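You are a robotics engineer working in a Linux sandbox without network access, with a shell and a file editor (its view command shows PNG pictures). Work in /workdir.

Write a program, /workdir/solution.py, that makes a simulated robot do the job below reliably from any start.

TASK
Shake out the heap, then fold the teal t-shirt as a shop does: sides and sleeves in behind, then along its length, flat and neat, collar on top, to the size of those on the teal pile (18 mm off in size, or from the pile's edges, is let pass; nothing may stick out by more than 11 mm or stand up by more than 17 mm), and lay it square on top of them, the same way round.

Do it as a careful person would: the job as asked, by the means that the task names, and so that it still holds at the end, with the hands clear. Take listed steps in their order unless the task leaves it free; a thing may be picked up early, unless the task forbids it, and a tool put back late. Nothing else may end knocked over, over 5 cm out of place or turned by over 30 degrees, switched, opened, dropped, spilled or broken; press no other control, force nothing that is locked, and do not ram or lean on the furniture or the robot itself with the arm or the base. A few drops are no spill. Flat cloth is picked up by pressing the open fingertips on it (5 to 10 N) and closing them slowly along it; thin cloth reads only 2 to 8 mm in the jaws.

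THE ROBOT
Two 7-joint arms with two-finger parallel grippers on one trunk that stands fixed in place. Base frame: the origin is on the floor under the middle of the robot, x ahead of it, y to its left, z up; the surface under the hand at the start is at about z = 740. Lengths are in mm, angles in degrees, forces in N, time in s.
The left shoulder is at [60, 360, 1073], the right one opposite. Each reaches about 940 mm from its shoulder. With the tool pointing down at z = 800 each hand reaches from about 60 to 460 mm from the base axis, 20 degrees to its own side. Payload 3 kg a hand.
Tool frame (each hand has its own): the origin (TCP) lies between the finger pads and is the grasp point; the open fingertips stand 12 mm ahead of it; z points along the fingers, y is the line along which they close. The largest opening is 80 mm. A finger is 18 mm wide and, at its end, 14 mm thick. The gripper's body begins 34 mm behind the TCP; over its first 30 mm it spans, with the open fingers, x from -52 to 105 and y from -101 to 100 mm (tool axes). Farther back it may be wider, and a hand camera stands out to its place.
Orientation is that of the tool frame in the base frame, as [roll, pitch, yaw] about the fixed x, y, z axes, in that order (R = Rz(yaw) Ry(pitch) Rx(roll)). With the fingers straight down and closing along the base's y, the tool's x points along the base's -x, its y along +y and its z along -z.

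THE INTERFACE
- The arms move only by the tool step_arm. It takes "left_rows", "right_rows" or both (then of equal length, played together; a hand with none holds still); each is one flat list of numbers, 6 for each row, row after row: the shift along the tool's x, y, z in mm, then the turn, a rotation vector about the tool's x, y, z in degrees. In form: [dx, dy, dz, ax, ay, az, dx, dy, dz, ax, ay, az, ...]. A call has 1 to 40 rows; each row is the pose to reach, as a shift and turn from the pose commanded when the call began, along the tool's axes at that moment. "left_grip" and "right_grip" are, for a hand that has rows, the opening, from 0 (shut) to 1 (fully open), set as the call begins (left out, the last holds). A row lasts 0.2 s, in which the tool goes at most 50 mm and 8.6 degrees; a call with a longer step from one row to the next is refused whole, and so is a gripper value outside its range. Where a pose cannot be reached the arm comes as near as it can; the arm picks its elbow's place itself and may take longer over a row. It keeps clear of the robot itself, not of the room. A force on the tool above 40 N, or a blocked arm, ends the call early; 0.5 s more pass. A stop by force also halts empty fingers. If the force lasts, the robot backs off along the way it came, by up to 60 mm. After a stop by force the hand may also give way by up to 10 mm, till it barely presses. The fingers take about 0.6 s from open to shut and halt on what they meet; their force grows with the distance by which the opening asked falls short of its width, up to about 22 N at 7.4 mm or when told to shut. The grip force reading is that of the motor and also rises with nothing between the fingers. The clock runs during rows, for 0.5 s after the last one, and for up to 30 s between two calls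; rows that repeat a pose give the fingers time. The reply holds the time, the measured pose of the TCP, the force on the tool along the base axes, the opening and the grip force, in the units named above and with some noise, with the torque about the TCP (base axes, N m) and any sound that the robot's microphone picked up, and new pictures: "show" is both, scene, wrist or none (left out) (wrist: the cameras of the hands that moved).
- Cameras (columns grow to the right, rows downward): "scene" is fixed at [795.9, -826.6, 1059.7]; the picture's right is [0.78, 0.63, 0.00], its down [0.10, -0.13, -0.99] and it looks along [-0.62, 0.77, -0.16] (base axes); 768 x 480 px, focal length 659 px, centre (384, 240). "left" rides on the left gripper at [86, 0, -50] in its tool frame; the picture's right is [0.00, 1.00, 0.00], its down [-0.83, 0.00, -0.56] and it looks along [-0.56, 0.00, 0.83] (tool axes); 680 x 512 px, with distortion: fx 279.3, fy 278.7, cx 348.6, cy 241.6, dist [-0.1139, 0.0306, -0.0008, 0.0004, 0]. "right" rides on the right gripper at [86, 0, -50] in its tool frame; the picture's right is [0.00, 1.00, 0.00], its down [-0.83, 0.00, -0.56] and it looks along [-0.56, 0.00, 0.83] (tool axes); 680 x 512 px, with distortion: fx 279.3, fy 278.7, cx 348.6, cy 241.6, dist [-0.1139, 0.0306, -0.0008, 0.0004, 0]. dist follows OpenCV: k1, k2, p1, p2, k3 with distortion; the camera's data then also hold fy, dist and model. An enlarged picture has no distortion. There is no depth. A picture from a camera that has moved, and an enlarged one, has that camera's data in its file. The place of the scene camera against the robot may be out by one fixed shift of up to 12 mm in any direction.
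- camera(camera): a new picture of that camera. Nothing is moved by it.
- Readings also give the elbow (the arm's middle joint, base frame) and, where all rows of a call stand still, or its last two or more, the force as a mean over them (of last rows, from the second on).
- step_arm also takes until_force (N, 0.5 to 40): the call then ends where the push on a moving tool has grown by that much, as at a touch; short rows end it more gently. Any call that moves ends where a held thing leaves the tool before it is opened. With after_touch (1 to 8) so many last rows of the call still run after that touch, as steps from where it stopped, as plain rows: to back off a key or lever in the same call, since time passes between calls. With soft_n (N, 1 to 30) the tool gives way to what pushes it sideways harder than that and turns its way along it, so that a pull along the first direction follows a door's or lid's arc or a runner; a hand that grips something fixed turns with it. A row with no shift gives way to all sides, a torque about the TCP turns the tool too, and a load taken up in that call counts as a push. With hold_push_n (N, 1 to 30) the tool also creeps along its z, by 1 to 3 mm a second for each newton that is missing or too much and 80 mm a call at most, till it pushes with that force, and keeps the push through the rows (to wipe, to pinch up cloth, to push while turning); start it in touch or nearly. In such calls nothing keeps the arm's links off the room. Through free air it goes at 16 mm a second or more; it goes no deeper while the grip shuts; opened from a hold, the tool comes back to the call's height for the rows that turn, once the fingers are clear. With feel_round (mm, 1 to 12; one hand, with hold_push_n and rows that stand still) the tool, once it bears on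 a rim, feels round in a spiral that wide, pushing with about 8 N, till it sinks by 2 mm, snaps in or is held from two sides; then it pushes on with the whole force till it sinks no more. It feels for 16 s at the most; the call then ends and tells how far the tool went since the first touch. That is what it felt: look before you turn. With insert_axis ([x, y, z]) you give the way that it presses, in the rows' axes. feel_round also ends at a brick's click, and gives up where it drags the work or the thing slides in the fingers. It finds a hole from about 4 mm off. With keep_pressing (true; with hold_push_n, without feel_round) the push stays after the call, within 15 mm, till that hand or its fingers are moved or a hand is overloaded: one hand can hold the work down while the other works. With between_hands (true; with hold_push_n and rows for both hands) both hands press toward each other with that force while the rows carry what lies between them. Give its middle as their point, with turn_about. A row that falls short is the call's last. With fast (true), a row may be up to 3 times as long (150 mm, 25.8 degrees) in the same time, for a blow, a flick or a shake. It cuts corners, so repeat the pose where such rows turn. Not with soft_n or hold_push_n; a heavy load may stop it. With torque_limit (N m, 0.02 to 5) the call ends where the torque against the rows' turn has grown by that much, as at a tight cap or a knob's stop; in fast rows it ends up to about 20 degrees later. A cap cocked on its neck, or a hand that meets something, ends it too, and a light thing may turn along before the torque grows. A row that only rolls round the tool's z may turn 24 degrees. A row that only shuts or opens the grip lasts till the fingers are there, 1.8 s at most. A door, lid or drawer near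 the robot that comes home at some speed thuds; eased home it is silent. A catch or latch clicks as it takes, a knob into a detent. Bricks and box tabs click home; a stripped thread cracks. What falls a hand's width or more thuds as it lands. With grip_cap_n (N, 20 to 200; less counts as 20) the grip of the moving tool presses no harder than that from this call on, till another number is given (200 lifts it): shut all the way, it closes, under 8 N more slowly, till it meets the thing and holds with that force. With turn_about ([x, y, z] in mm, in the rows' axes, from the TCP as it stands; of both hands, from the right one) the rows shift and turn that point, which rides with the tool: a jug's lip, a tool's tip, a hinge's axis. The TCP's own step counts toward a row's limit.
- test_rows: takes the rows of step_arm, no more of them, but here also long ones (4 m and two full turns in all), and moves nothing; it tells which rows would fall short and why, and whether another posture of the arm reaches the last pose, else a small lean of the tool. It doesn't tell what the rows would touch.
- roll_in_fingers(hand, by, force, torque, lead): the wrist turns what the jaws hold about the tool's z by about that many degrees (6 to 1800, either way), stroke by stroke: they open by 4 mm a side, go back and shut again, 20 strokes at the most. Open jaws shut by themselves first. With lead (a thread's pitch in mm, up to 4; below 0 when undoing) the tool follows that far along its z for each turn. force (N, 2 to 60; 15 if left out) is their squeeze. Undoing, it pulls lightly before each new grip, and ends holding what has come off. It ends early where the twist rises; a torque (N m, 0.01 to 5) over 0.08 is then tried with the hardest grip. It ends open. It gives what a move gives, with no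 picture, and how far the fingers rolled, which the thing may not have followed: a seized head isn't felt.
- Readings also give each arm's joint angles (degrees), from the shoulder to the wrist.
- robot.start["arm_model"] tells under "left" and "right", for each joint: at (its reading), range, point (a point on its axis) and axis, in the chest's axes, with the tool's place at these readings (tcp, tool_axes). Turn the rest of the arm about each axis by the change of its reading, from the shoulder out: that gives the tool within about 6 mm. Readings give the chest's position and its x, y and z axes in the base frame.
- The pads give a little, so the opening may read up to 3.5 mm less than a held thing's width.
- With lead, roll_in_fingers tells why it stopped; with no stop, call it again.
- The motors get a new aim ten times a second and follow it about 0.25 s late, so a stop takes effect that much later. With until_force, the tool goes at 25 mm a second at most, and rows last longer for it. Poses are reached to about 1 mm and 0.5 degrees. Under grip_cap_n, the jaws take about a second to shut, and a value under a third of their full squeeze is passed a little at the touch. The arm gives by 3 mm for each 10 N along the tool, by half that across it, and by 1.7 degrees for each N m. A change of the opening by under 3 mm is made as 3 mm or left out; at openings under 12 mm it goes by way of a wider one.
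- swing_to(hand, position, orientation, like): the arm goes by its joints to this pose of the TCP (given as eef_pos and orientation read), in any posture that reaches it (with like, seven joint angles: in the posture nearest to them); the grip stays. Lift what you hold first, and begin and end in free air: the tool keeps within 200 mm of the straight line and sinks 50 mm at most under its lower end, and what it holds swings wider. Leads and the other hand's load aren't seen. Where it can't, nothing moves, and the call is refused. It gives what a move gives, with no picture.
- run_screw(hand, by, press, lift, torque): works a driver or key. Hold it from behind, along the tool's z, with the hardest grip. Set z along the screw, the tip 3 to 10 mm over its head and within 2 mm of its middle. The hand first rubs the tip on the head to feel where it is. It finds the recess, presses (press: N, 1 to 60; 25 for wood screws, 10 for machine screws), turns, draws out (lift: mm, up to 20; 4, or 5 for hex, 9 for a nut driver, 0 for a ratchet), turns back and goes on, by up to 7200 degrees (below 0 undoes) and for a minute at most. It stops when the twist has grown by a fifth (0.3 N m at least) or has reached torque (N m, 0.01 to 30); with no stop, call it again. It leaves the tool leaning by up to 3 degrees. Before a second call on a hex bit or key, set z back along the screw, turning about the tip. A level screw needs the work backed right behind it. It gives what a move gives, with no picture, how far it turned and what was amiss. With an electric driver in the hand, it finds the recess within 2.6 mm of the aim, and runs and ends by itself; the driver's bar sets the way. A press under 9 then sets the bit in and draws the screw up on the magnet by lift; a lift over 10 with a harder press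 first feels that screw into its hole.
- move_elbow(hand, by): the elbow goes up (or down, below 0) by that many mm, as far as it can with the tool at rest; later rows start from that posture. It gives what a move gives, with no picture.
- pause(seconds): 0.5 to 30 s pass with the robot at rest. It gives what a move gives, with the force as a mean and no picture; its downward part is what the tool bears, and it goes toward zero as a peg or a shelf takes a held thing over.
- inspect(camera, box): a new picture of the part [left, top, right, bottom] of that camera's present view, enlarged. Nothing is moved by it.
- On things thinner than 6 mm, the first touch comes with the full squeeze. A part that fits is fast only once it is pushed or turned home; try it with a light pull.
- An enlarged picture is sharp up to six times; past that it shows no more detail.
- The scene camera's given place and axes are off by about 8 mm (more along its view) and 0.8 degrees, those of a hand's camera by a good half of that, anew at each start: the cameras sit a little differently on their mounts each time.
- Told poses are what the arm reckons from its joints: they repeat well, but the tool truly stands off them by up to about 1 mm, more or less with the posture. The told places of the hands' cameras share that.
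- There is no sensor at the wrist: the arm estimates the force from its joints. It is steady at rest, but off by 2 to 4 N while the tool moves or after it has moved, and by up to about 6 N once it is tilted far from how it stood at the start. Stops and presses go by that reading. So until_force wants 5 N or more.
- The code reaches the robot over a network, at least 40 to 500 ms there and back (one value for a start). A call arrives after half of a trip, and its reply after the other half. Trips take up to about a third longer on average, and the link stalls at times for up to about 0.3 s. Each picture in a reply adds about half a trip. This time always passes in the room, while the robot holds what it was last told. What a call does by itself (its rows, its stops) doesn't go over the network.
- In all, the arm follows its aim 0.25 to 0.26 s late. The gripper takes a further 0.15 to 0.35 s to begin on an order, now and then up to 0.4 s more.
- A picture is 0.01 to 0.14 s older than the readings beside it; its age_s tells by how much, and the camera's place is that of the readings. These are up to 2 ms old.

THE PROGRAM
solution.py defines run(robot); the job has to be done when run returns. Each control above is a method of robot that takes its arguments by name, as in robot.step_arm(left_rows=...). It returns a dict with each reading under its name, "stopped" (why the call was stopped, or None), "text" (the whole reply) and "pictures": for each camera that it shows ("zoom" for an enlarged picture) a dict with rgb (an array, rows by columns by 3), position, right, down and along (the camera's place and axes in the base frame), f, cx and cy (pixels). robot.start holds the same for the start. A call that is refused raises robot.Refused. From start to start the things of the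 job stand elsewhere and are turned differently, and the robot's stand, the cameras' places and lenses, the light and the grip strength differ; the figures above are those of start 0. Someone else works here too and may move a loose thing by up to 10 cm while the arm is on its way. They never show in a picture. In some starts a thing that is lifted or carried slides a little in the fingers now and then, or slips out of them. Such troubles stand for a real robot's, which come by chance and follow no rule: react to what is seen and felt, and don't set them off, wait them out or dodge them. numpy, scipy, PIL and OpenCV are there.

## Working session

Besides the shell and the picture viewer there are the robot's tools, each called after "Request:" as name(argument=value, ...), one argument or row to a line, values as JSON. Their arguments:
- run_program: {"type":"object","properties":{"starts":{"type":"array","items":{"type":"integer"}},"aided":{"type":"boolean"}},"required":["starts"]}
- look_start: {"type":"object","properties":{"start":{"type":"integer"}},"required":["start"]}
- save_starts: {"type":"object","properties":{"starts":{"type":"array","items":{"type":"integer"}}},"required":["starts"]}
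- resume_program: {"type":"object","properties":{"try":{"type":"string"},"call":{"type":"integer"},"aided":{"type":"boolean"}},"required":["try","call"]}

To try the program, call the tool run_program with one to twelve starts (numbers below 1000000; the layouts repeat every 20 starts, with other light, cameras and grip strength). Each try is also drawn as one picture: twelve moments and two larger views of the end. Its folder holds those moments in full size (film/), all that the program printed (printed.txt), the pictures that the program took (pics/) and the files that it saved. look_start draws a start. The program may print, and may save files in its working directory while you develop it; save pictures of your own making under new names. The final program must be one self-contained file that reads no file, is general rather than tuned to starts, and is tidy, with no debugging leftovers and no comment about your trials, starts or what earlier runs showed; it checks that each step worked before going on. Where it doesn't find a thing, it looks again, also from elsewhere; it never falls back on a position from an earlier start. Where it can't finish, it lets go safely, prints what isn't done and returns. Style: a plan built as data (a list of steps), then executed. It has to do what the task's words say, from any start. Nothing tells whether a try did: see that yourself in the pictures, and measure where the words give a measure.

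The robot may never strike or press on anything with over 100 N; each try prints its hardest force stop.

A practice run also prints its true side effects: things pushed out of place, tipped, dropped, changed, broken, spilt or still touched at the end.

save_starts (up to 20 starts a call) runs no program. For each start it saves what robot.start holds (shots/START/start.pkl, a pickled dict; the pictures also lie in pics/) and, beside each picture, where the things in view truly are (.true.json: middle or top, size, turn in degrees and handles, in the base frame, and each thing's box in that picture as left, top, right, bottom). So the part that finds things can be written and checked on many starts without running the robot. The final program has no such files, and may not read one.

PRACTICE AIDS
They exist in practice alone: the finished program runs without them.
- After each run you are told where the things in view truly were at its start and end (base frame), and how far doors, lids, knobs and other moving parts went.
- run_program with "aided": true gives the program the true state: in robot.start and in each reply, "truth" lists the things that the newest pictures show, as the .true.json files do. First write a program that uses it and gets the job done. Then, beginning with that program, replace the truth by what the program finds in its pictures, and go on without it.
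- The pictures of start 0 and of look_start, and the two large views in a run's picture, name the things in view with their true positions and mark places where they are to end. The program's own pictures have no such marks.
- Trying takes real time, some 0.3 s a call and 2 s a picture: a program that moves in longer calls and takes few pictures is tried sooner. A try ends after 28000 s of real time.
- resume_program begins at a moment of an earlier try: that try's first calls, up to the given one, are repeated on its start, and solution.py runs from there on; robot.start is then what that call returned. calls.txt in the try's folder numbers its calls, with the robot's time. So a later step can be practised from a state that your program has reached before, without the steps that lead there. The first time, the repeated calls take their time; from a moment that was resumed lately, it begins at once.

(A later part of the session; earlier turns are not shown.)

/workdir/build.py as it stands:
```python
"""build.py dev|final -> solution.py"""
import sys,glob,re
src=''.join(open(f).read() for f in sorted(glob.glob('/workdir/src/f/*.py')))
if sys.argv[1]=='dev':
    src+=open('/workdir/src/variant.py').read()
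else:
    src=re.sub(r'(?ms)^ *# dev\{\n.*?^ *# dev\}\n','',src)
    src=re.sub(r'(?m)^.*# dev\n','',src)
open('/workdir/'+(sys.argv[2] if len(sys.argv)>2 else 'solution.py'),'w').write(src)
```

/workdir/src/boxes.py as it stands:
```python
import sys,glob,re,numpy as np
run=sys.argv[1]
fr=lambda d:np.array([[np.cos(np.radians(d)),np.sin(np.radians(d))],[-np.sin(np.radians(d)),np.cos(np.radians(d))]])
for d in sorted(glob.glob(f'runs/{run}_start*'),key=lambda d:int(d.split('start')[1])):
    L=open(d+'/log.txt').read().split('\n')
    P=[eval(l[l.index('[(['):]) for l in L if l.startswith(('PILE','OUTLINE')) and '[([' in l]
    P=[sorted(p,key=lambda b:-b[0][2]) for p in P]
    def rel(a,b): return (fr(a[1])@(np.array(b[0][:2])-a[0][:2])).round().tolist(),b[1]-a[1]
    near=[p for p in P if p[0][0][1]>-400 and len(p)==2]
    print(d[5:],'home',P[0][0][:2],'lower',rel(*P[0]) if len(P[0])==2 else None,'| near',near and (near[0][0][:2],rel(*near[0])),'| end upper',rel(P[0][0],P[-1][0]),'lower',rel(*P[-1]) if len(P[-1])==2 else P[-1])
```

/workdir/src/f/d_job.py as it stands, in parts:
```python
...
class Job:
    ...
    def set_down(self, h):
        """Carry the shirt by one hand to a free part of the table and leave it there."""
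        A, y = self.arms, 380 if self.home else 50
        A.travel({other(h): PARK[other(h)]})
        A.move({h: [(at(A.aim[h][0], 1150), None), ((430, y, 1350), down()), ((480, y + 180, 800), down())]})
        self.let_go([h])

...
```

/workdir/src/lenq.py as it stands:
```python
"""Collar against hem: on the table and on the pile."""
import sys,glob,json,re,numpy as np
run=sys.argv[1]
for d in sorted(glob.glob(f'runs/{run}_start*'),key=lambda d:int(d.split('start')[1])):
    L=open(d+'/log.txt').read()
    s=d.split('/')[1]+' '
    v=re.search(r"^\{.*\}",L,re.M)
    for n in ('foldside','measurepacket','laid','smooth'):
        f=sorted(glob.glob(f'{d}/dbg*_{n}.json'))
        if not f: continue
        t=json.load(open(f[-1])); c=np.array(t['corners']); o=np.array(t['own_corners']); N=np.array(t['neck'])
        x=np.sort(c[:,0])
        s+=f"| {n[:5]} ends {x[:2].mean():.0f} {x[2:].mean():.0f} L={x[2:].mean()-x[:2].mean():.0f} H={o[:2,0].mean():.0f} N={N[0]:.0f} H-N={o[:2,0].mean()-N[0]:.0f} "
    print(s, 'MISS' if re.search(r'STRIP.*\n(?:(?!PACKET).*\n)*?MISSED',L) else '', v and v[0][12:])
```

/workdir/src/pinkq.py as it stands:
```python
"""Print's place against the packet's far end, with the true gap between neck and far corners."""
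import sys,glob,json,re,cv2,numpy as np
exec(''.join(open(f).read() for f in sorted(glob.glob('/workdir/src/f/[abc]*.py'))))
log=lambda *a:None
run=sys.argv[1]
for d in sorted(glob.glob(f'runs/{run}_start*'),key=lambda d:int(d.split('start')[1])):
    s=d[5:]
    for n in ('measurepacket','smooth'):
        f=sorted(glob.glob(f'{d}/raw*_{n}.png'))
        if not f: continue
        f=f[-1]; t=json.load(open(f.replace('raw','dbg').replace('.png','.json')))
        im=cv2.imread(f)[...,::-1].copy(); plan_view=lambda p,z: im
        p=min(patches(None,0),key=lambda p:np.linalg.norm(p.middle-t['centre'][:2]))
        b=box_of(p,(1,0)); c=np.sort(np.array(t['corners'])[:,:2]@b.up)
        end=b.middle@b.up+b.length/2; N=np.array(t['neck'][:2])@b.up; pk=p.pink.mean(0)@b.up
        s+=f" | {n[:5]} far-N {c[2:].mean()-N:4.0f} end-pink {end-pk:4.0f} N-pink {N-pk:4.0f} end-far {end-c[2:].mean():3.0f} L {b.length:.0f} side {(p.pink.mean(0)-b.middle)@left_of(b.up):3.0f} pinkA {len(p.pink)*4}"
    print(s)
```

View /workdir/tmp/m.png

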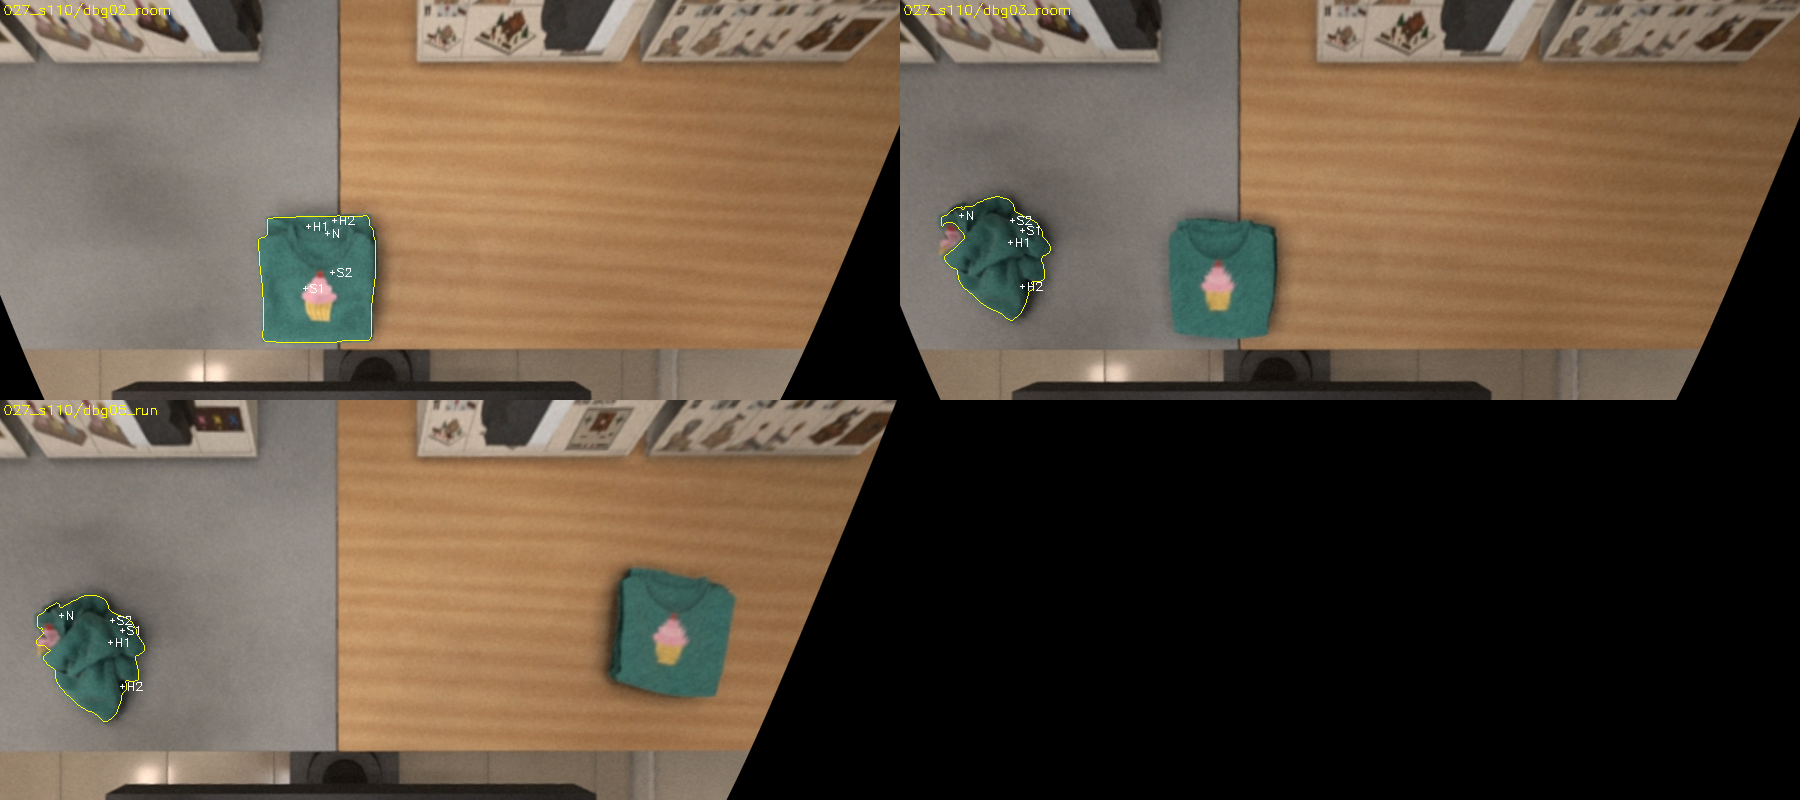

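```bash
cd /workdir; sed -i 's/((480, y + 180, 800), down())/((570, y + 150, 800), down())/' src/f/d_job.py; python3 build.py dev; cat src/mock.py | head -70; python3 src/mock.py 2 heap heap heap tailR tailL T drawn side2 strip2 farP farP farP@386,15 farP@386,15 top@386,15 top@386,15 top@386,15 top@386,15 top 2>&1 | tail -12
```

```text
"""Dry run: checks row limits, reach and Python errors with a flat picture of the table."""
import sys, os, pickle, runpy, json
sys.path.insert(0,'/workdir/src')
import numpy as np, cv2
from scipy.spatial.transform import Rotation as Rot
import kin
sys.path.insert(0,'/workdir/tmp'); import t_gap
class Refused(Exception): pass
class Mock:
    Refused=Refused
    def __init__(s, textures, truth=None):
        s.start=pickle.load(open('/workdir/shots/0/start.pkl','rb'))
        s.start['truth']=json.load(open('/workdir/shots/0/pics/000_right.true.json'))['things']
        s.tex=textures; s.k=0; s.t=0; s.n=0
        s.P={h:np.array(s.start[h+'_eef_pos']) for h in('left','right')}
        s.R={h:Rot.from_euler('xyz',s.start[h+'_orientation'],degrees=True).as_matrix() for h in s.P}
        s.q={h:np.array(s.start[h+'_joint angles']) for h in s.P}
        s.w={h:80. for h in s.P}
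    def reply(s,stopped=None):
        r={'stopped':stopped,'text':'','time':s.t,'pictures':{},'truth':s.start['truth']}
        for h in s.P:
            r.update({h+'_eef_pos':list(s.P[h].round(1)),h+'_orientation':list(Rot.from_matrix(s.R[h]).as_euler('xyz',degrees=True)),h+'_force':[0,0,0],h+'_gripper_width':s.w[h],h+'_grasp_force':20,h+'_joint angles':list(s.q[h])})
        return r
    def step_arm(s,fast=False,show=None,until_force=None,**kw):
        s.n+=1; n=0; paths={}
        for h in s.P:
            rows=kw.get(h+'_rows')
            if rows is None:
                assert h+'_grip' not in kw,'grip without rows'
                continue
            rows=np.array(rows).reshape(-1,6); assert 1<=len(rows)<=40; assert n in(0,len(rows)); n=len(rows)
            if h+'_grip' in kw: assert 0<=kw[h+'_grip']<=1; s.w[h]=max(3.5,80*kw[h+'_grip'])
            paths[h]=[(s.P[h]+s.R[h]@r[:3],s.R[h]@Rot.from_rotvec(r[3:],degrees=True).as_matrix()) for r in rows]
        worst={}; close=1e9
        for i in range(n):
            for h in paths:
                p,R=paths[h][i]
                d=np.linalg.norm(p-s.P[h]); a=np.degrees(Rot.from_matrix(s.R[h].T@R).magnitude())
                assert d<=50*(3 if fast else 1)+.01 and a<=8.6*(3 if fast else 1),(s.n,h,i,d,a)
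                q,e,ea=kin.ik(h,p,R,s.q[h]*[1,1,.9,1,.9,1,1],40)
                if e>2 or ea>1:
                    alt=kin.ik(h,p,R,np.array([0,10,0,110,0,80,s.q[h][6]],float),150)
                    if alt[1]<e: q,e,ea=alt
                if e>2 or ea>1: worst[h]=max(worst.get(h,(0,)),(round(e),round(ea),i,list(p.round()),list(q.round())))
                s.P[h],s.R[h],s.q[h]=p,R,q
            close=min(close,s.gap())
        if worst: print('call',s.n,'unreachable',str(worst).replace('np.float64',''))
        if close<52: print('call',s.n,'arms close',round(close))
        s.t+=0.2*n+0.8
        r=s.reply()
        if show in('wrist','both'):
            for h in paths: r['pictures'][h]=s.pic(h,False)
        return r
    def gap(s):
        return t_gap.gap(s.q['left'],s.q['right'],-1)
    def pic(s,h,adv=True):
        p=dict(s.start['pictures'][h]); R=s.R[h]
        p.update(position=s.P[h]+R@[86,0,-50],right=R@[0,1,0],down=R@[-.826,0,-.5635],along=R@[-.5635,0,.826])
        u,v=np.meshgrid(np.arange(680.),np.arange(512.))
        K=np.array([[p['f'],0,p['cx']],[0,p['fy'],p['cy']],[0,0,1]])
        n=cv2.undistortPoints(np.stack([u,v],-1).reshape(-1,1,2),K,p['dist']).reshape(512,680,2)
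        d=n[...,:1]*p['right']+n[...,1:]*p['down']+p['along']
        X=p['position']+d*((744-p['position'][2])/np.minimum(d[...,2:],-1e-3))
        tex=s.tex[min(s.k,len(s.tex)-1)]; s.k+=adv
        p['rgb']=cv2.remap(tex,((700-X[...,1])/2).astype('f4'),((950-X[...,0])/2).astype('f4'),cv2.INTER_LINEAR,borderValue=(120,110,100))
        return p
    def camera(s,camera):
        s.n+=1; return {'pictures':{camera:s.pic(camera)},'truth':s.start['truth'],'stopped':None,'text':''}
    def inspect(s,camera,box): s.n+=1; return {'pictures':{'zoom':s.pic(camera,False)},'stopped':None,'text':''}
    def swing_to(s,hand,position,orientation,like=None):
call 70 arms close 49
call 71 arms close 49
the shirt lies folded on the pile
calls 117 time 308
```

Request:
run_program(
  starts=[122,124,125,127,129,130,131,132,133,134,136,137],
  aided=true,
)

```text
start 122: the program ran to its end; ended at 405 s after 147 calls; force stops 0; side effects: none; picture: runs/028_start122/film.png
truly, at the start (base frame, mm): teal t-shirt middle [480.0, -295.0, 775.0], its own corners (two of the hem, then the upper outer ends) [[560.0, -299.0, 742.0], [484.0, -318.0, 741.0], [462.0, -197.0, 741.0], [540.0, -368.0, 743.0]], the middle of its top edge [388.0, -242.0, 741.0], 17% lying open; folded teal t-shirt middle [498.0, -617.0, 771.0], turned -68.0 degrees; folded teal t-shirt middle [506.0, -607.0, 750.0], turned -70.0 degrees
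truly, at the end (base frame, mm): teal t-shirt middle [637.0, 28.0, 754.0], its own corners (two of the hem, then the upper outer ends) [[775.0, 106.0, 748.0], [769.0, -41.0, 755.0], [594.0, 15.0, 750.0], [637.0, 9.0, 754.0]], the middle of its top edge [759.0, 23.0, 749.0], 30% lying open; folded teal t-shirt middle [498.0, -617.0, 771.0], turned -68.0 degrees; folded teal t-shirt middle [506.0, -607.0, 750.0], turned -70.0 degrees; icing leaflet middle [937.0, 397.0, 873.0], turned -90.0 degrees; gingerbread leaflet middle [937.0, -345.0, 873.0], turned -90.0 degrees
fold the shirt along its length: the packet measures 238 x 226 mm
not done: fold the shirt along its length; slide the pile near; lay the shirt on the pile; pat it flat

start 124: the program ran to its end; ended at 1176 s after 381 calls; force stops 1, the hardest at 40 N; side effects: none; picture: runs/028_start124/film.png
truly, at the start (base frame, mm): teal t-shirt middle [480.0, -295.0, 775.0], its own corners (two of the hem, then the upper outer ends) [[560.0, -299.0, 742.0], [484.0, -318.0, 741.0], [462.0, -197.0, 741.0], [540.0, -368.0, 743.0]], the middle of its top edge [388.0, -242.0, 741.0], 17% lying open; folded teal t-shirt middle [529.0, -652.0, 771.0], turned -72.0 degrees; folded teal t-shirt middle [538.0, -639.0, 750.0], turned -75.0 degrees
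truly, at the end (base frame, mm): teal t-shirt middle [508.0, -654.0, 791.0], its own corners (two of the hem, then the upper outer ends) [[618.0, -592.0, 791.0], [626.0, -652.0, 793.0], [518.0, -648.0, 787.0], [542.0, -682.0, 795.0]], the middle of its top edge [622.0, -619.0, 791.0], 30% lying open; folded teal t-shirt middle [517.0, -649.0, 771.0], turned -78.0 degrees; folded teal t-shirt middle [539.0, -641.0, 750.0], turned -77.0 degrees; icing leaflet middle [937.0, 397.0, 873.0], turned -90.0 degrees; gingerbread leaflet middle [937.0, -345.0, 873.0], turned -90.0 degrees
lay the shirt on the pile: the shirt's edges lie [-17.0, 19.0, 13.0, 9.0] mm outside the pile's
opening the shirt by its sleeves: stopped in row 1 (right hand): the force on the tool passed its limit at 40 N (the readings are from after the stop); the commanded pose is now the measured one
the shirt lies folded on the pile

start 125: the program ran to its end; ended at 435 s after 142 calls; force stops 0; side effects: none; picture: runs/028_start125/film.png
truly, at the start (base frame, mm): teal t-shirt middle [480.0, -295.0, 775.0], its own corners (two of the hem, then the upper outer ends) [[560.0, -299.0, 742.0], [484.0, -318.0, 741.0], [462.0, -197.0, 741.0], [540.0, -368.0, 743.0]], the middle of its top edge [388.0, -242.0, 741.0], 17% lying open; folded teal t-shirt middle [523.0, -676.0, 771.0], turned -83.0 degrees; folded teal t-shirt middle [535.0, -666.0, 750.0], turned -86.0 degrees
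truly, at the end (base frame, mm): teal t-shirt middle [509.0, -682.0, 792.0], its own corners (two of the hem, then the upper outer ends) [[625.0, -643.0, 790.0], [624.0, -690.0, 791.0], [548.0, -675.0, 787.0], [526.0, -719.0, 804.0]], the middle of its top edge [625.0, -670.0, 789.0], 29% lying open; folded teal t-shirt middle [514.0, -674.0, 771.0], turned -83.0 degrees; folded teal t-shirt middle [526.0, -674.0, 750.0], turned -85.0 degrees; icing leaflet middle [937.0, 397.0, 873.0], turned -90.0 degrees; gingerbread leaflet middle [937.0, -345.0, 873.0], turned -90.0 degrees
the shirt lies folded on the pile

start 127: the program ran to its end; ended at 536 s after 163 calls; force stops 0; side effects: none; picture: runs/028_start127/film.png
truly, at the start (base frame, mm): teal t-shirt middle [480.0, -295.0, 775.0], its own corners (two of the hem, then the upper outer ends) [[560.0, -299.0, 742.0], [484.0, -318.0, 741.0], [462.0, -197.0, 741.0], [540.0, -368.0, 743.0]], the middle of its top edge [388.0, -242.0, 741.0], 17% lying open; folded teal t-shirt middle [489.0, -641.0, 771.0], turned -90.0 degrees; folded teal t-shirt middle [498.0, -637.0, 750.0], turned -93.0 degrees
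truly, at the end (base frame, mm): teal t-shirt middle [477.0, -639.0, 791.0], its own corners (two of the hem, then the upper outer ends) [[600.0, -604.0, 796.0], [599.0, -672.0, 792.0], [510.0, -619.0, 790.0], [482.0, -685.0, 795.0]], the middle of its top edge [589.0, -623.0, 790.0], 30% lying open; folded teal t-shirt middle [493.0, -638.0, 771.0], turned -90.0 degrees; folded teal t-shirt middle [499.0, -643.0, 750.0], turned -92.0 degrees; icing leaflet middle [937.0, 397.0, 873.0], turned -90.0 degrees; gingerbread leaflet middle [937.0, -345.0, 873.0], turned -90.0 degrees
the shirt lies folded on the pile

start 129: the program ran to its end; ended at 513 s after 176 calls; force stops 0; side effects: none; picture: runs/028_start129/film.png
truly, at the start (base frame, mm): teal t-shirt middle [497.0, -275.0, 775.0], its own corners (two of the hem, then the upper outer ends) [[416.0, -270.0, 742.0], [492.0, -252.0, 741.0], [514.0, -373.0, 741.0], [436.0, -202.0, 743.0]], the middle of its top edge [588.0, -328.0, 741.0], 17% lying open
truly, at the end (base frame, mm): teal t-shirt middle [502.0, 27.0, 745.0], its own corners (two of the hem, then the upper outer ends) [[760.0, 201.0, 743.0], [760.0, -134.0, 749.0], [394.0, -152.0, 741.0], [356.0, 159.0, 754.0]], the middle of its top edge [281.0, 38.0, 742.0], 90% lying open; icing leaflet middle [938.0, 398.0, 873.0], turned -90.0 degrees; gingerbread leaflet middle [939.0, -345.0, 873.0], turned -90.0 degrees; folded teal t-shirt middle [461.0, -733.0, 771.0], turned -96.0 degrees; folded teal t-shirt middle [470.0, -735.0, 750.0], turned -99.0 degrees
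lay the shirt out face down: the shirt would not lie flat
not done: lay the shirt out face down; fold one side in; fold the other side in; fold the shirt along its length; slide the pile near; lay the shirt on the pile; pat it flat

start 130: the program ran to its end; ended at 476 s after 156 calls; force stops 2, the hardest at 40 N; side effects: none; picture: runs/028_start130/film.png
truly, at the start (base frame, mm): teal t-shirt middle [497.0, -275.0, 775.0], its own corners (two of the hem, then the upper outer ends) [[416.0, -270.0, 742.0], [492.0, -252.0, 741.0], [514.0, -373.0, 741.0], [436.0, -202.0, 743.0]], the middle of its top edge [588.0, -328.0, 741.0], 17% lying open; folded teal t-shirt middle [480.0, -622.0, 771.0], turned -99.0 degrees; folded teal t-shirt middle [489.0, -626.0, 750.0], turned -101.0 degrees
truly, at the end (base frame, mm): teal t-shirt middle [476.0, -622.0, 791.0], its own corners (two of the hem, then the upper outer ends) [[591.0, -617.0, 791.0], [579.0, -661.0, 790.0], [520.0, -604.0, 788.0], [497.0, -678.0, 797.0]], the middle of its top edge [596.0, -632.0, 790.0], 29% lying open; folded teal t-shirt middle [491.0, -619.0, 771.0], turned -98.0 degrees; folded teal t-shirt middle [497.0, -632.0, 750.0], turned -101.0 degrees; icing leaflet middle [937.0, 397.0, 873.0], turned -90.0 degrees; gingerbread leaflet middle [937.0, -345.0, 873.0], turned -90.0 degrees
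opening the shirt by its sleeves: stopped in row 1 (left hand): the force on the tool passed its limit at 40 N (the readings are from after the stop); the commanded pose is now the measured one
opening the shirt by its tip: stopped in row 1 (right hand): the force on the tool passed its limit at 40 N (the readings are from after the stop); the commanded pose is now the measured one
the shirt lies folded on the pile

start 131: the program ran to its end; ended at 414 s after 145 calls; force stops 0; side effects: none; picture: runs/028_start131/film.png
truly, at the start (base frame, mm): teal t-shirt middle [480.0, -295.0, 775.0], its own corners (two of the hem, then the upper outer ends) [[560.0, -299.0, 742.0], [484.0, -318.0, 741.0], [462.0, -197.0, 741.0], [540.0, -368.0, 743.0]], the middle of its top edge [388.0, -242.0, 741.0], 17% lying open; folded teal t-shirt middle [481.0, -679.0, 771.0], turned -108.0 degrees; folded teal t-shirt middle [491.0, -678.0, 750.0], turned -111.0 degrees
truly, at the end (base frame, mm): teal t-shirt middle [472.0, -677.0, 792.0], its own corners (two of the hem, then the upper outer ends) [[592.0, -689.0, 789.0], [582.0, -741.0, 795.0], [472.0, -648.0, 786.0], [485.0, -695.0, 800.0]], the middle of its top edge [580.0, -718.0, 789.0], 30% lying open; folded teal t-shirt middle [485.0, -675.0, 771.0], turned -107.0 degrees; folded teal t-shirt middle [490.0, -683.0, 750.0], turned -110.0 degrees; icing leaflet middle [937.0, 397.0, 873.0], turned -90.0 degrees; gingerbread leaflet middle [937.0, -345.0, 873.0], turned -90.0 degrees
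the shirt lies folded on the pile

start 132: the program ran to its end; ended at 439 s after 134 calls; force stops 0; side effects: none; picture: runs/028_start132/film.png
truly, at the start (base frame, mm): teal t-shirt middle [480.0, -295.0, 775.0], its own corners (two of the hem, then the upper outer ends) [[560.0, -299.0, 742.0], [484.0, -318.0, 741.0], [462.0, -197.0, 741.0], [540.0, -368.0, 743.0]], the middle of its top edge [388.0, -242.0, 741.0], 17% lying open; folded teal t-shirt middle [494.0, -637.0, 771.0], turned -104.0 degrees; folded teal t-shirt middle [504.0, -639.0, 750.0], turned -107.0 degrees
truly, at the end (base frame, mm): teal t-shirt middle [486.0, -639.0, 791.0], its own corners (two of the hem, then the upper outer ends) [[602.0, -646.0, 788.0], [595.0, -703.0, 792.0], [521.0, -625.0, 787.0], [494.0, -678.0, 792.0]], the middle of its top edge [599.0, -657.0, 789.0], 30% lying open; folded teal t-shirt middle [501.0, -637.0, 771.0], turned -104.0 degrees; folded teal t-shirt middle [506.0, -648.0, 750.0], turned -106.0 degrees; icing leaflet middle [937.0, 397.0, 873.0], turned -90.0 degrees; gingerbread leaflet middle [937.0, -345.0, 873.0], turned -90.0 degrees
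the shirt lies folded on the pile

start 133: the program ran to its end; ended at 710 s after 221 calls; force stops 2, the hardest at 40 N; side effects: none; picture: runs/028_start133/film.png
truly, at the start (base frame, mm): teal t-shirt middle [497.0, -275.0, 775.0], its own corners (two of the hem, then the upper outer ends) [[416.0, -270.0, 742.0], [492.0, -252.0, 741.0], [514.0, -373.0, 741.0], [436.0, -202.0, 743.0]], the middle of its top edge [588.0, -328.0, 741.0], 17% lying open; folded teal t-shirt middle [451.0, -687.0, 771.0], turned -100.0 degrees; folded teal t-shirt middle [460.0, -691.0, 750.0], turned -103.0 degrees
truly, at the end (base frame, mm): teal t-shirt middle [439.0, -687.0, 791.0], its own corners (two of the hem, then the upper outer ends) [[542.0, -677.0, 790.0], [557.0, -767.0, 793.0], [443.0, -698.0, 786.0], [467.0, -707.0, 797.0]], the middle of its top edge [551.0, -709.0, 788.0], 30% lying open; icing leaflet middle [937.0, 397.0, 873.0], turned -90.0 degrees; folded teal t-shirt middle [450.0, -684.0, 771.0], turned -99.0 degrees; gingerbread leaflet middle [937.0, -345.0, 873.0], turned -90.0 degrees; folded teal t-shirt middle [458.0, -697.0, 750.0], turned -102.0 degrees
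shake out the heap: stopped in row 1 (left hand): the force on the tool passed its limit at 40 N (the readings are from after the stop); the commanded pose is now the measured one
the shirt lies folded on the pile

start 134: the program ran to its end; ended at 722 s after 247 calls; force stops 0; side effects: none; picture: runs/028_start134/film.png
truly, at the start (base frame, mm): teal t-shirt middle [497.0, -275.0, 775.0], its own corners (two of the hem, then the upper outer ends) [[416.0, -270.0, 742.0], [492.0, -252.0, 741.0], [514.0, -373.0, 741.0], [436.0, -202.0, 743.0]], the middle of its top edge [588.0, -328.0, 741.0], 17% lying open; folded teal t-shirt middle [538.0, -676.0, 771.0], turned -97.0 degrees; folded teal t-shirt middle [547.0, -679.0, 750.0], turned -99.0 degrees
truly, at the end (base frame, mm): teal t-shirt middle [537.0, -681.0, 791.0], its own corners (two of the hem, then the upper outer ends) [[646.0, -658.0, 790.0], [658.0, -740.0, 792.0], [538.0, -658.0, 786.0], [554.0, -690.0, 790.0]], the middle of its top edge [649.0, -696.0, 788.0], 30% lying open; folded teal t-shirt middle [554.0, -674.0, 771.0], turned -97.0 degrees; folded teal t-shirt middle [561.0, -686.0, 750.0], turned -99.0 degrees; icing leaflet middle [937.0, 397.0, 873.0], turned -90.0 degrees; gingerbread leaflet middle [937.0, -345.0, 873.0], turned -90.0 degrees
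the shirt lies folded on the pile

start 136: the program ran to its end; ended at 1170 s after 386 calls; force stops 1, the hardest at 40 N; side effects: none; picture: runs/028_start136/film.png
truly, at the start (base frame, mm): teal t-shirt middle [480.0, -295.0, 775.0], its own corners (two of the hem, then the upper outer ends) [[560.0, -299.0, 742.0], [484.0, -318.0, 741.0], [462.0, -197.0, 741.0], [540.0, -368.0, 743.0]], the middle of its top edge [388.0, -242.0, 741.0], 17% lying open; folded teal t-shirt middle [550.0, -722.0, 771.0], turned -62.0 degrees; folded teal t-shirt middle [556.0, -713.0, 750.0], turned -65.0 degrees
truly, at the end (base frame, mm): teal t-shirt middle [524.0, -730.0, 792.0], its own corners (two of the hem, then the upper outer ends) [[612.0, -659.0, 795.0], [637.0, -719.0, 791.0], [523.0, -696.0, 787.0], [579.0, -736.0, 799.0]], the middle of its top edge [630.0, -682.0, 790.0], 29% lying open; folded teal t-shirt middle [532.0, -725.0, 771.0], turned -66.0 degrees; icing leaflet middle [937.0, 397.0, 873.0], turned -90.0 degrees; folded teal t-shirt middle [542.0, -726.0, 750.0], turned -66.0 degrees; gingerbread leaflet middle [937.0, -345.0, 873.0], turned -90.0 degrees
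lay the shirt on the pile: the shirt's edges lie [5.0, 19.0, -5.0, -5.0] mm outside the pile's
opening the shirt by its hem: the shirt slipped out
the shirt lies folded on the pile

start 137: the program ran to its end; ended at 701 s after 223 calls; force stops 0; side effects: none; picture: runs/028_start137/film.png
truly, at the start (base frame, mm): teal t-shirt middle [497.0, -275.0, 775.0], its own corners (two of the hem, then the upper outer ends) [[416.0, -270.0, 742.0], [492.0, -252.0, 741.0], [514.0, -373.0, 741.0], [436.0, -202.0, 743.0]], the middle of its top edge [588.0, -328.0, 741.0], 17% lying open; folded teal t-shirt middle [559.0, -667.0, 771.0], turned -67.0 degrees; folded teal t-shirt middle [567.0, -657.0, 750.0], turned -70.0 degrees
truly, at the end (base frame, mm): teal t-shirt middle [552.0, -676.0, 792.0], its own corners (two of the hem, then the upper outer ends) [[647.0, -614.0, 790.0], [666.0, -657.0, 792.0], [576.0, -736.0, 801.0], [603.0, -666.0, 787.0]], the middle of its top edge [665.0, -635.0, 788.0], 28% lying open; folded teal t-shirt middle [561.0, -662.0, 771.0], turned -68.0 degrees; folded teal t-shirt middle [571.0, -662.0, 750.0], turned -70.0 degrees; icing leaflet middle [937.0, 397.0, 873.0], turned -90.0 degrees; gingerbread leaflet middle [937.0, -345.0, 873.0], turned -90.0 degrees
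fold one side in: the fold is off its line
the shirt lies folded on the pile
```

```bash
cd /workdir; python3 src/res.py 028; python3 src/lenq.py 028; python3 src/pinkq.py 028; python3 src/boxes.py 028; NAME=smooth python3 src/final.py 028 122 124 125 127 129 130 131 132 133 134 136 137
```

```text
== 028_start122 {'layout': 2, 'extra': 0.35, 'high': 110}
     foldside D=132 z=793 | measurepacket D=147 z=776
     diagonal | tipP | tip | sleeves | hem | STRIP [519.  20.] -178.5 478 209 | PACKET [650.  26.] -0.7 238 226 0.94 [2.0, 5.0, 3.0, 5.0] | FAILED fold the shirt along its length the packet measures 238 x 226 mm
== 028_start124 {'layout': 4, 'extra': 0.55, 'high': 125}
     foldside D=53 z=772 | measurepacket D=54 z=777 | laid D=55 z=818 | smooth D=61 z=809 | done D=61 z=809
     diagonal | sleeves | hem | MISSED edge | STRIP [529.  23.] 176.6 477 205 | PACKET [658.  25.] -2.1 222 224 0.92 [4.0, 11.0, 2.0, 2.0] | PACKET [658.  25.] -2.0 223 224 0.92 [4.0, 10.0, 2.0, 2.0] | OUTLINE laid [-16.6, 19.2, 12.7, 9.0] | FAILED lay the shirt on the pile the shirt's edges lie [-17.0, 19.0, 13.0, 9.0] mm outside | diagonal | tip | tip | tipP | tip | #253 pinch:13 stopped in row 1 (right hand): the force on the tool passed its limit  | TROUBLE stopped in row 1 (right hand): the force on the tool passed its limit at 40 N (the | failed | tip | hem | STRIP [532.  10.] -178.7 480 208 | MISSED edge | PACKET [661.  12.] -0.1 233 219 0.96 [3.0, 2.0, 1.0, 3.0] | PACKET [661.  12.] 0.0 233 219 0.96 [2.0, 3.0, 1.0, 3.0] | OUTLINE laid [-8.2, 6.0, -1.0, 11.9] | OUTLINE smooth [-8.2, 5.9, 6.1, 10.0]
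== 028_start125 {'layout': 5, 'extra': 0.35, 'high': 140}
     foldside D=49 z=782 | measurepacket D=47 z=787 | laid D=46 z=817 | smooth D=47 z=811 | done D=47 z=811
     diagonal | sleeves | hem | STRIP [529.  11.] 179.6 478 202 | PACKET [655.  10.] -0.1 221 203 0.97 [2.0, 2.0, 1.0, 3.0] | PACKET [655.   9.] -0.3 221 202 0.98 [2.0, 1.0, 1.0, 2.0] | OUTLINE laid [-2.3, -4.6, -7.2, 5.3] | OUTLINE smooth [-2.3, -4.5, -4.3, 5.4]
== 028_start127 {'layout': 7, 'extra': 0.55, 'high': 110}
     foldside D=70 z=781 | measurepacket D=68 z=784 | laid D=66 z=827 | smooth D=69 z=815 | done D=68 z=815
     diagonal | tip | sleeves | hem | STRIP [528.  19.] -174.2 474 205 | PACKET [660.  32.] 8.4 230 213 0.96 [2.0, 3.0, 1.0, 4.0] | PACKET [660.  32.] 8.4 230 213 0.96 [2.0, 2.0, 1.0, 4.0] | OUTLINE laid [-1.6, 5.1, -2.7, 2.0] | OUTLINE smooth [-1.3, 5.4, 5.6, 1.1]
== 028_start129 {'layout': 9, 'extra': 0.35, 'high': 125}
     
     diagonal | sleeves | hem | hem | hem | hem | hem | hem | hem | hem | hem | hem | FAILED lay the shirt out face down the shirt would not lie flat
== 028_start130 {'layout': 10, 'extra': 0.55, 'high': 140}
     foldside D=54 z=774 | measurepacket D=50 z=774 | laid D=46 z=817 | smooth D=45 z=809 | done D=46 z=810
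     diagonal | #42 pinch:13 stopped in row 1 (left hand): the force on the tool passed its limit a | TROUBLE stopped in row 1 (left hand): the force on the tool passed its limit at 40 N (the  | failed | #51 pinch:13 stopped in row 1 (right hand): the force on the tool passed its limit  | TROUBLE stopped in row 1 (right hand): the force on the tool passed its limit at 40 N (the | failed | sleeves | hem | STRIP [522.  20.] 178.3 479 200 | PACKET [656.  13.] -1.6 237 206 0.97 [3.0, 3.0, 1.0, 2.0] | PACKET [656.  13.] -1.5 237 206 0.97 [3.0, 2.0, 2.0, 2.0] | OUTLINE laid [-12.7, 1.9, 4.9, 0.9] | OUTLINE smooth [-10.6, 0.7, 6.9, 0.8]
== 028_start131 {'layout': 11, 'extra': 0.35, 'high': 110}
     foldside D=56 z=782 | measurepacket D=58 z=781 | laid D=54 z=817 | smooth D=52 z=810 | done D=53 z=810
     diagonal | sleeves | hem | STRIP [529.  12.] -179.4 479 202 | PACKET [661.  12.] 1.0 231 207 0.98 [0.0, 1.0, 0.0, 2.0] | PACKET [661.  12.] 0.9 231 207 0.98 [2.0, 1.0, 0.0, 2.0] | OUTLINE laid [-5.8, -1.0, -1.3, 4.2] | OUTLINE smooth [-5.9, 0.1, 6.1, 4.3]
== 028_start132 {'layout': 12, 'extra': 0.55, 'high': 125}
     foldside D=58 z=774 | measurepacket D=51 z=789 | laid D=56 z=824 | smooth D=58 z=811 | done D=57 z=811
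     diagonal | hem | STRIP [531.  25.] -176.5 479 205 | MISSED edge | MISSED edge | PACKET [656.  32.] 0.9 230 213 0.97 [3.0, 1.0, 1.0, 1.0] | PACKET [656.  32.] 0.8 230 213 0.97 [3.0, 1.0, 1.0, 1.0] | OUTLINE laid [-8.1, 2.6, 5.3, 7.7] | OUTLINE smooth [-9.0, 2.7, 6.3, 7.9]
== 028_start133 {'layout': 13, 'extra': 0.35, 'high': 140}
     foldside D=85 z=773 | measurepacket D=89 z=776 | laid D=90 z=818 | smooth D=91 z=811 | done D=91 z=812
     #23 pinch:13 stopped in row 1 (left hand): the force on the tool passed its limit a | FAILED shake out the heap stopped in row 1 (left hand): the force on the tool passed its l | diagonalP | tipP | tipP | #98 pinch:6 stopped in row 5 (left hand): the force on the tool passed its limit a | tip | sleeves | sleeves | hem | STRIP [528.  41.] -179.9 475 205 | PACKET [652.  43.] -2.2 234 217 0.94 [5.0, 3.0, 2.0, 3.0] | PACKET [652.  43.] -2.3 234 217 0.94 [5.0, 3.0, 2.0, 3.0] | OUTLINE laid [-8.8, 6.6, 1.1, 3.6] | OUTLINE smooth [-8.4, 6.6, 3.1, 3.6]
== 028_start134 {'layout': 14, 'extra': 0.55, 'high': 110}
     foldside D=75 z=779 | measurepacket D=81 z=781 | laid D=82 z=817 | smooth D=83 z=810 | done D=83 z=811
     diagonal | sleeves | tip | tipP | sleeves | hemP | cuff | sleeves | hem | STRIP [530.  35.] -179.7 471 204 | MISSED edge | PACKET [667.  36.] -0.2 229 212 0.97 [4.0, 1.0, 1.0, 2.0] | PACKET [667.  36.] -0.3 229 212 0.97 [5.0, 1.0, 1.0, 2.0] | OUTLINE laid [-12.5, 4.9, -0.1, 7.0] | OUTLINE smooth [-12.7, 4.9, 5.9, 6.9]
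== 028_start136 {'layout': 16, 'extra': 0.35, 'high': 125}
     foldside D=71 z=779 | measurepacket D=69 z=791 | laid D=65 z=818 | smooth D=66 z=812 | done D=65 z=813
     diagonal | sleeves | hem | STRIP [540.   5.] 178.1 479 202 | PACKET [664.   0.] -1.8 226 206 0.96 [2.0, 4.0, 2.0, 2.0] | PACKET [664.  -0.] -2.0 226 205 0.96 [1.0, 2.0, 2.0, 2.0] | OUTLINE laid [4.6, 18.7, -4.6, -5.4] | FAILED lay the shirt on the pile the shirt's edges lie [5.0, 19.0, -5.0, -5.0] mm outside  | diagonal | tip | TROUBLE the shirt slipped out | failed | tip | sleevesP | tipP | sleeves | hemP | cuff | sleeves | hem | STRIP [538.  11.] 177.5 480 202 | PACKET [676.   8.] -7.1 226 208 0.97 [1.0, 2.0, 1.0, 2.0] | PACKET [676.   8.] -6.9 226 208 0.97 [2.0, 2.0, 1.0, 2.0] | OUTLINE laid [-5.3, 0.9, -3.2, 0.8] | OUTLINE smooth [-7.2, 0.2, -0.3, 1.0]
== 028_start137 {'layout': 17, 'extra': 0.55, 'high': 140}
     foldside D=57 z=786 | measurepacket D=46 z=780 | laid D=48 z=818 | smooth D=47 z=811 | done D=47 z=811
     diagonalP | tip | sleeves | hem | MISSED edge | MISSED edge | FAILED fold one side in the fold is off its line | diagonal | hem | sleeves | hem | MISSED edge | STRIP [528.  27.] 176.6 480 195 | PACKET [665.  19.] -4.6 237 196 0.95 [3.0, 2.0, 2.0, 2.0] | PACKET [665.  19.] -4.7 237 196 0.95 [3.0, 2.0, 2.0, 2.0] | OUTLINE laid [-8.1, -7.5, 0.8, -3.9] | OUTLINE smooth [-6.1, -7.1, 5.5, -3.6]
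028_start122 | folds ends 292 762 L=470 H=759 N=281 H-N=478 | measu ends 540 772 L=231 H=772 N=759 H-N=13   , 'extra': 0.35, 'high': 110}
028_start124 | folds ends 312 776 L=464 H=765 N=293 H-N=472 | measu ends 548 772 L=224 H=764 N=778 H-N=-14 | laid ends 274 506 L=232 H=494 N=496 H-N=-2 | smoot ends 271 506 L=236 H=495 N=496 H-N=-1  MISS , 'extra': 0.55, 'high': 125}
028_start125 | folds ends 305 772 L=467 H=764 N=290 H-N=474 | measu ends 550 772 L=222 H=764 N=735 H-N=28 | laid ends 282 512 L=230 H=500 N=500 H-N=0 | smoot ends 278 513 L=235 H=501 N=501 H-N=0   , 'extra': 0.35, 'high': 140}
028_start127 | folds ends 308 768 L=461 H=760 N=292 H-N=468 | measu ends 551 775 L=224 H=768 N=772 H-N=-4 | laid ends 284 510 L=226 H=497 N=483 H-N=14 | smoot ends 280 510 L=230 H=496 N=484 H-N=12   , 'extra': 0.55, 'high': 110}
028_start129   , 'extra': 0.35, 'high': 125}
028_start130 | folds ends 296 766 L=471 H=758 N=284 H-N=474 | measu ends 547 766 L=220 H=756 N=772 H-N=-16 | laid ends 266 492 L=226 H=478 N=487 H-N=-8 | smoot ends 261 492 L=230 H=478 N=488 H-N=-10   0, 'extra': 0.55, 'high': 140}
028_start131 | folds ends 301 772 L=470 H=764 N=290 H-N=474 | measu ends 550 780 L=230 H=774 N=772 H-N=2 | laid ends 275 509 L=234 H=498 N=491 H-N=8 | smoot ends 272 509 L=237 H=498 N=493 H-N=6   1, 'extra': 0.35, 'high': 110}
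028_start132 | folds ends 312 772 L=459 H=764 N=295 H-N=468 | measu ends 550 772 L=221 H=764 N=765 H-N=-1 | laid ends 269 504 L=234 H=490 N=485 H-N=4 | smoot ends 266 502 L=236 H=491 N=486 H-N=5  MISS 2, 'extra': 0.55, 'high': 125}
028_start133 | folds ends 307 768 L=460 H=764 N=295 H-N=468 | measu ends 546 764 L=218 H=758 N=764 H-N=-6 | laid ends 266 494 L=228 H=480 N=479 H-N=2 | smoot ends 264 494 L=230 H=481 N=481 H-N=0   3, 'extra': 0.35, 'high': 140}
028_start134 | folds ends 318 774 L=456 H=761 N=298 H-N=463 | measu ends 562 785 L=222 H=774 N=779 H-N=-4 | laid ends 282 510 L=228 H=496 N=493 H-N=4 | smoot ends 276 510 L=233 H=496 N=493 H-N=4  MISS 4, 'extra': 0.55, 'high': 110}
028_start136 | folds ends 314 780 L=466 H=761 N=298 H-N=463 | measu ends 562 792 L=230 H=774 N=743 H-N=32 | laid ends 302 532 L=230 H=512 N=521 H-N=-9 | smoot ends 299 532 L=234 H=513 N=521 H-N=-8   6, 'extra': 0.35, 'high': 125}
028_start137 | folds ends 303 769 L=466 H=761 N=289 H-N=472 | measu ends 553 770 L=218 H=762 N=775 H-N=-12 | laid ends 280 503 L=223 H=494 N=501 H-N=-6 | smoot ends 276 504 L=227 H=496 N=503 H-N=-8   7, 'extra': 0.55, 'high': 140}
028_start122 | measu far-N   12 end-pink  129 N-pink  119 end-far  -3 L 238 side  -0 pinkA 1868
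028_start124 | measu far-N   -6 end-pink  122 N-pink  123 end-far   6 L 233 side   4 pinkA 2160 | smoot far-N   11 end-pink  130 N-pink  121 end-far  -1 L 239 side   4 pinkA 2136
028_start125 | measu far-N   37 end-pink  107 N-pink   76 end-far  -6 L 221 side   3 pinkA 2092 | smoot far-N   12 end-pink  125 N-pink  115 end-far  -2 L 235 side   4 pinkA 2152
028_start127 | measu far-N    1 end-pink  119 N-pink  118 end-far  -0 L 230 side   3 pinkA 2236 | smoot far-N   24 end-pink  139 N-pink  117 end-far  -1 L 243 side   5 pinkA 2120
028_start129
028_start130 | measu far-N   -5 end-pink  115 N-pink  113 end-far   8 L 237 side   9 pinkA 2232 | smoot far-N    4 end-pink  119 N-pink  114 end-far   1 L 236 side  10 pinkA 2212
028_start131 | measu far-N    8 end-pink  117 N-pink  112 end-far  -3 L 231 side   2 pinkA 2232 | smoot far-N   16 end-pink  130 N-pink  116 end-far  -2 L 242 side   1 pinkA 2116
028_start132 | measu far-N    6 end-pink  116 N-pink  110 end-far  -1 L 230 side   7 pinkA 2028 | smoot far-N   16 end-pink  130 N-pink  114 end-far  -1 L 240 side   6 pinkA 2068
028_start133 | measu far-N    0 end-pink  117 N-pink  112 end-far   5 L 234 side  -2 pinkA 2052 | smoot far-N   13 end-pink  126 N-pink  114 end-far  -0 L 240 side  -3 pinkA 2104
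028_start134 | measu far-N    6 end-pink  112 N-pink  109 end-far  -4 L 229 side  -0 pinkA 2256 | smoot far-N   17 end-pink  129 N-pink  115 end-far  -2 L 236 side  -1 pinkA 2268
028_start136 | measu far-N   49 end-pink  112 N-pink   66 end-far  -3 L 226 side   7 pinkA 2032 | smoot far-N   11 end-pink  126 N-pink  115 end-far   0 L 234 side   7 pinkA 2104
028_start137 | measu far-N   -5 end-pink  117 N-pink  109 end-far  13 L 237 side  -2 pinkA 1996 | smoot far-N    0 end-pink  121 N-pink  113 end-far   8 L 238 side  -4 pinkA 1988
028_start122 home ([498.0, -617.0, 771.0], 22.0) lower ([11.0, 6.0], -2.0) | near [] | end upper ([0.0, 0.0], 0.0) lower ([11.0, 6.0], -2.0)
028_start124 home ([529.0, -652.0, 771.0], 18.0) lower ([13.0, 10.0], -3.0) | near (([399.0, 34.0, 771.0], -2.0), ([7.0, -5.0], -1.0)) | end upper ([-10.0, 7.0], -6.0) lower ([23.0, 3.0], 1.0)
028_start125 home ([523.0, -676.0, 771.0], 7.0) lower ([13.0, 8.0], -3.0) | near (([391.0, 9.0, 771.0], 1.0), ([8.0, -4.0], -2.0)) | end upper ([-9.0, 3.0], 0.0) lower ([12.0, -1.0], -2.0)
028_start127 home ([489.0, -641.0, 771.0], 0.0) lower ([9.0, 4.0], -3.0) | near (([391.0, -8.0, 771.0], 8.0), ([12.0, 0.0], -1.0)) | end upper ([4.0, 3.0], 0.0) lower ([6.0, -5.0], -2.0)
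028_start129 home ([461.0, -733.0, 771.0], -6.0) lower ([9.0, -1.0], -3.0) | near [] | end upper ([0.0, 0.0], 0.0) lower ([9.0, -1.0], -3.0)
028_start130 home ([480.0, -622.0, 771.0], -9.0) lower ([10.0, -3.0], -2.0) | near (([384.0, 21.0, 771.0], -1.0), ([8.0, -6.0], -2.0)) | end upper ([10.0, 5.0], 1.0) lower ([8.0, -12.0], -3.0)
028_start131 home ([481.0, -679.0, 771.0], -18.0) lower ([9.0, 4.0], -3.0) | near (([390.0, 7.0, 771.0], 2.0), ([8.0, -4.0], -3.0)) | end upper ([3.0, 5.0], 1.0) lower ([7.0, -6.0], -3.0)
028_start132 home ([494.0, -637.0, 771.0], -14.0) lower ([10.0, 0.0], -3.0) | near (([388.0, 26.0, 771.0], 2.0), ([8.0, -4.0], -2.0)) | end upper ([7.0, 2.0], 0.0) lower ([8.0, -9.0], -2.0)
028_start133 home ([451.0, -687.0, 771.0], -10.0) lower ([10.0, -2.0], -3.0) | near (([379.0, 52.0, 771.0], 0.0), ([9.0, -6.0], -3.0)) | end upper ([-2.0, 3.0], 1.0) lower ([10.0, -12.0], -3.0)
028_start134 home ([538.0, -676.0, 771.0], -7.0) lower ([9.0, -2.0], -2.0) | near (([398.0, 36.0, 771.0], 1.0), ([8.0, -5.0], -2.0)) | end upper ([16.0, 4.0], 0.0) lower ([8.0, -11.0], -2.0)
028_start136 home ([550.0, -722.0, 771.0], 28.0) lower ([10.0, 5.0], -3.0) | near (([404.0, 7.0, 771.0], -1.0), ([7.0, -6.0], -2.0)) | end upper ([-17.0, 6.0], -4.0) lower ([9.0, -5.0], 0.0)
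028_start137 home ([559.0, -667.0, 771.0], 23.0) lower ([11.0, 6.0], -3.0) | near (([399.0, 39.0, 771.0], -3.0), ([7.0, -8.0], -2.0)) | end upper ([4.0, 4.0], -1.0) lower ([9.0, -4.0], -2.0)
124 s -123.0 119.0 t -118.0 113.0 top 809.0 mid [-10, -1] N [109, 10] own [[110, 38], [105, -23], [0, 3], [18, -36]] corners [[-119, 107, 789], [-113, -112, 790], [120, -95, 787], [119, 100, 794]]
125 s -116.0 121.0 t -112.0 103.0 top 811.0 mid [-6, -5] N [110, -8] own [[113, 19], [107, -28], [34, -4], [6, -44]] corners [[-111, 105, 792], [-115, -105, 790], [120, -99, 792], [124, 94, 788]]
127 s -127.0 122.0 t -109.0 112.0 top 815.0 mid [-16, 1] N [96, 14] own [[108, 34], [106, -35], [17, 20], [-11, -46]] corners [[-112, 104, 785], [-115, -111, 788], [117, -98, 793], [123, 101, 794]]
130 s -128.0 113.0 t -110.0 108.0 top 809.0 mid [-15, -2] N [104, 7] own [[97, 20], [92, -25], [25, 22], [14, -55]] corners [[-122, 106, 794], [-124, -105, 795], [106, -98, 794], [109, 96, 793]]
131 s -126.0 118.0 t -112.0 107.0 top 810.0 mid [-11, -3] N [104, -10] own [[107, 21], [112, -31], [-20, 25], [5, -16]] corners [[-117, 99, 794], [-118, -105, 797], [123, -95, 790], [118, 104, 785]]
132 s -128.0 113.0 t -117.0 108.0 top 811.0 mid [-15, -2] N [98, 7] own [[100, 19], [106, -39], [16, 19], [2, -38]] corners [[-121, 104, 800], [-122, -108, 787], [116, -103, 788], [112, 98, 792]]
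133 s -125.0 115.0 t -112.0 113.0 top 811.0 mid [-12, -2] N [103, -4] own [[89, 26], [118, -61], [-6, -11], [20, -17]] corners [[-115, 114, 785], [-112, -118, 788], [121, -113, 782], [111, 98, 787]]
134 s -128.0 109.0 t -116.0 111.0 top 810.0 mid [-18, -4] N [95, -7] own [[89, 31], [108, -49], [-20, 19], [1, -10]] corners [[-120, 105, 795], [-123, -105, 799], [114, -108, 784], [109, 101, 795]]
136 s -120.0 117.0 t -110.0 107.0 top 812.0 mid [-10, 1] N [106, 1] own [[99, 29], [97, -36], [4, 32], [38, -28]] corners [[-118, -102, 786], [121, -92, 789], [112, 108, 790], [-117, 100, 800]]
137 s -126.0 118.0 t -104.0 101.0 top 811.0 mid [-14, -7] N [106, -11] own [[97, 14], [99, -33], [-14, -72], [37, -18]] corners [[-122, -105, 787], [104, -107, 794], [108, 90, 787], [-121, 98, 786]]
```

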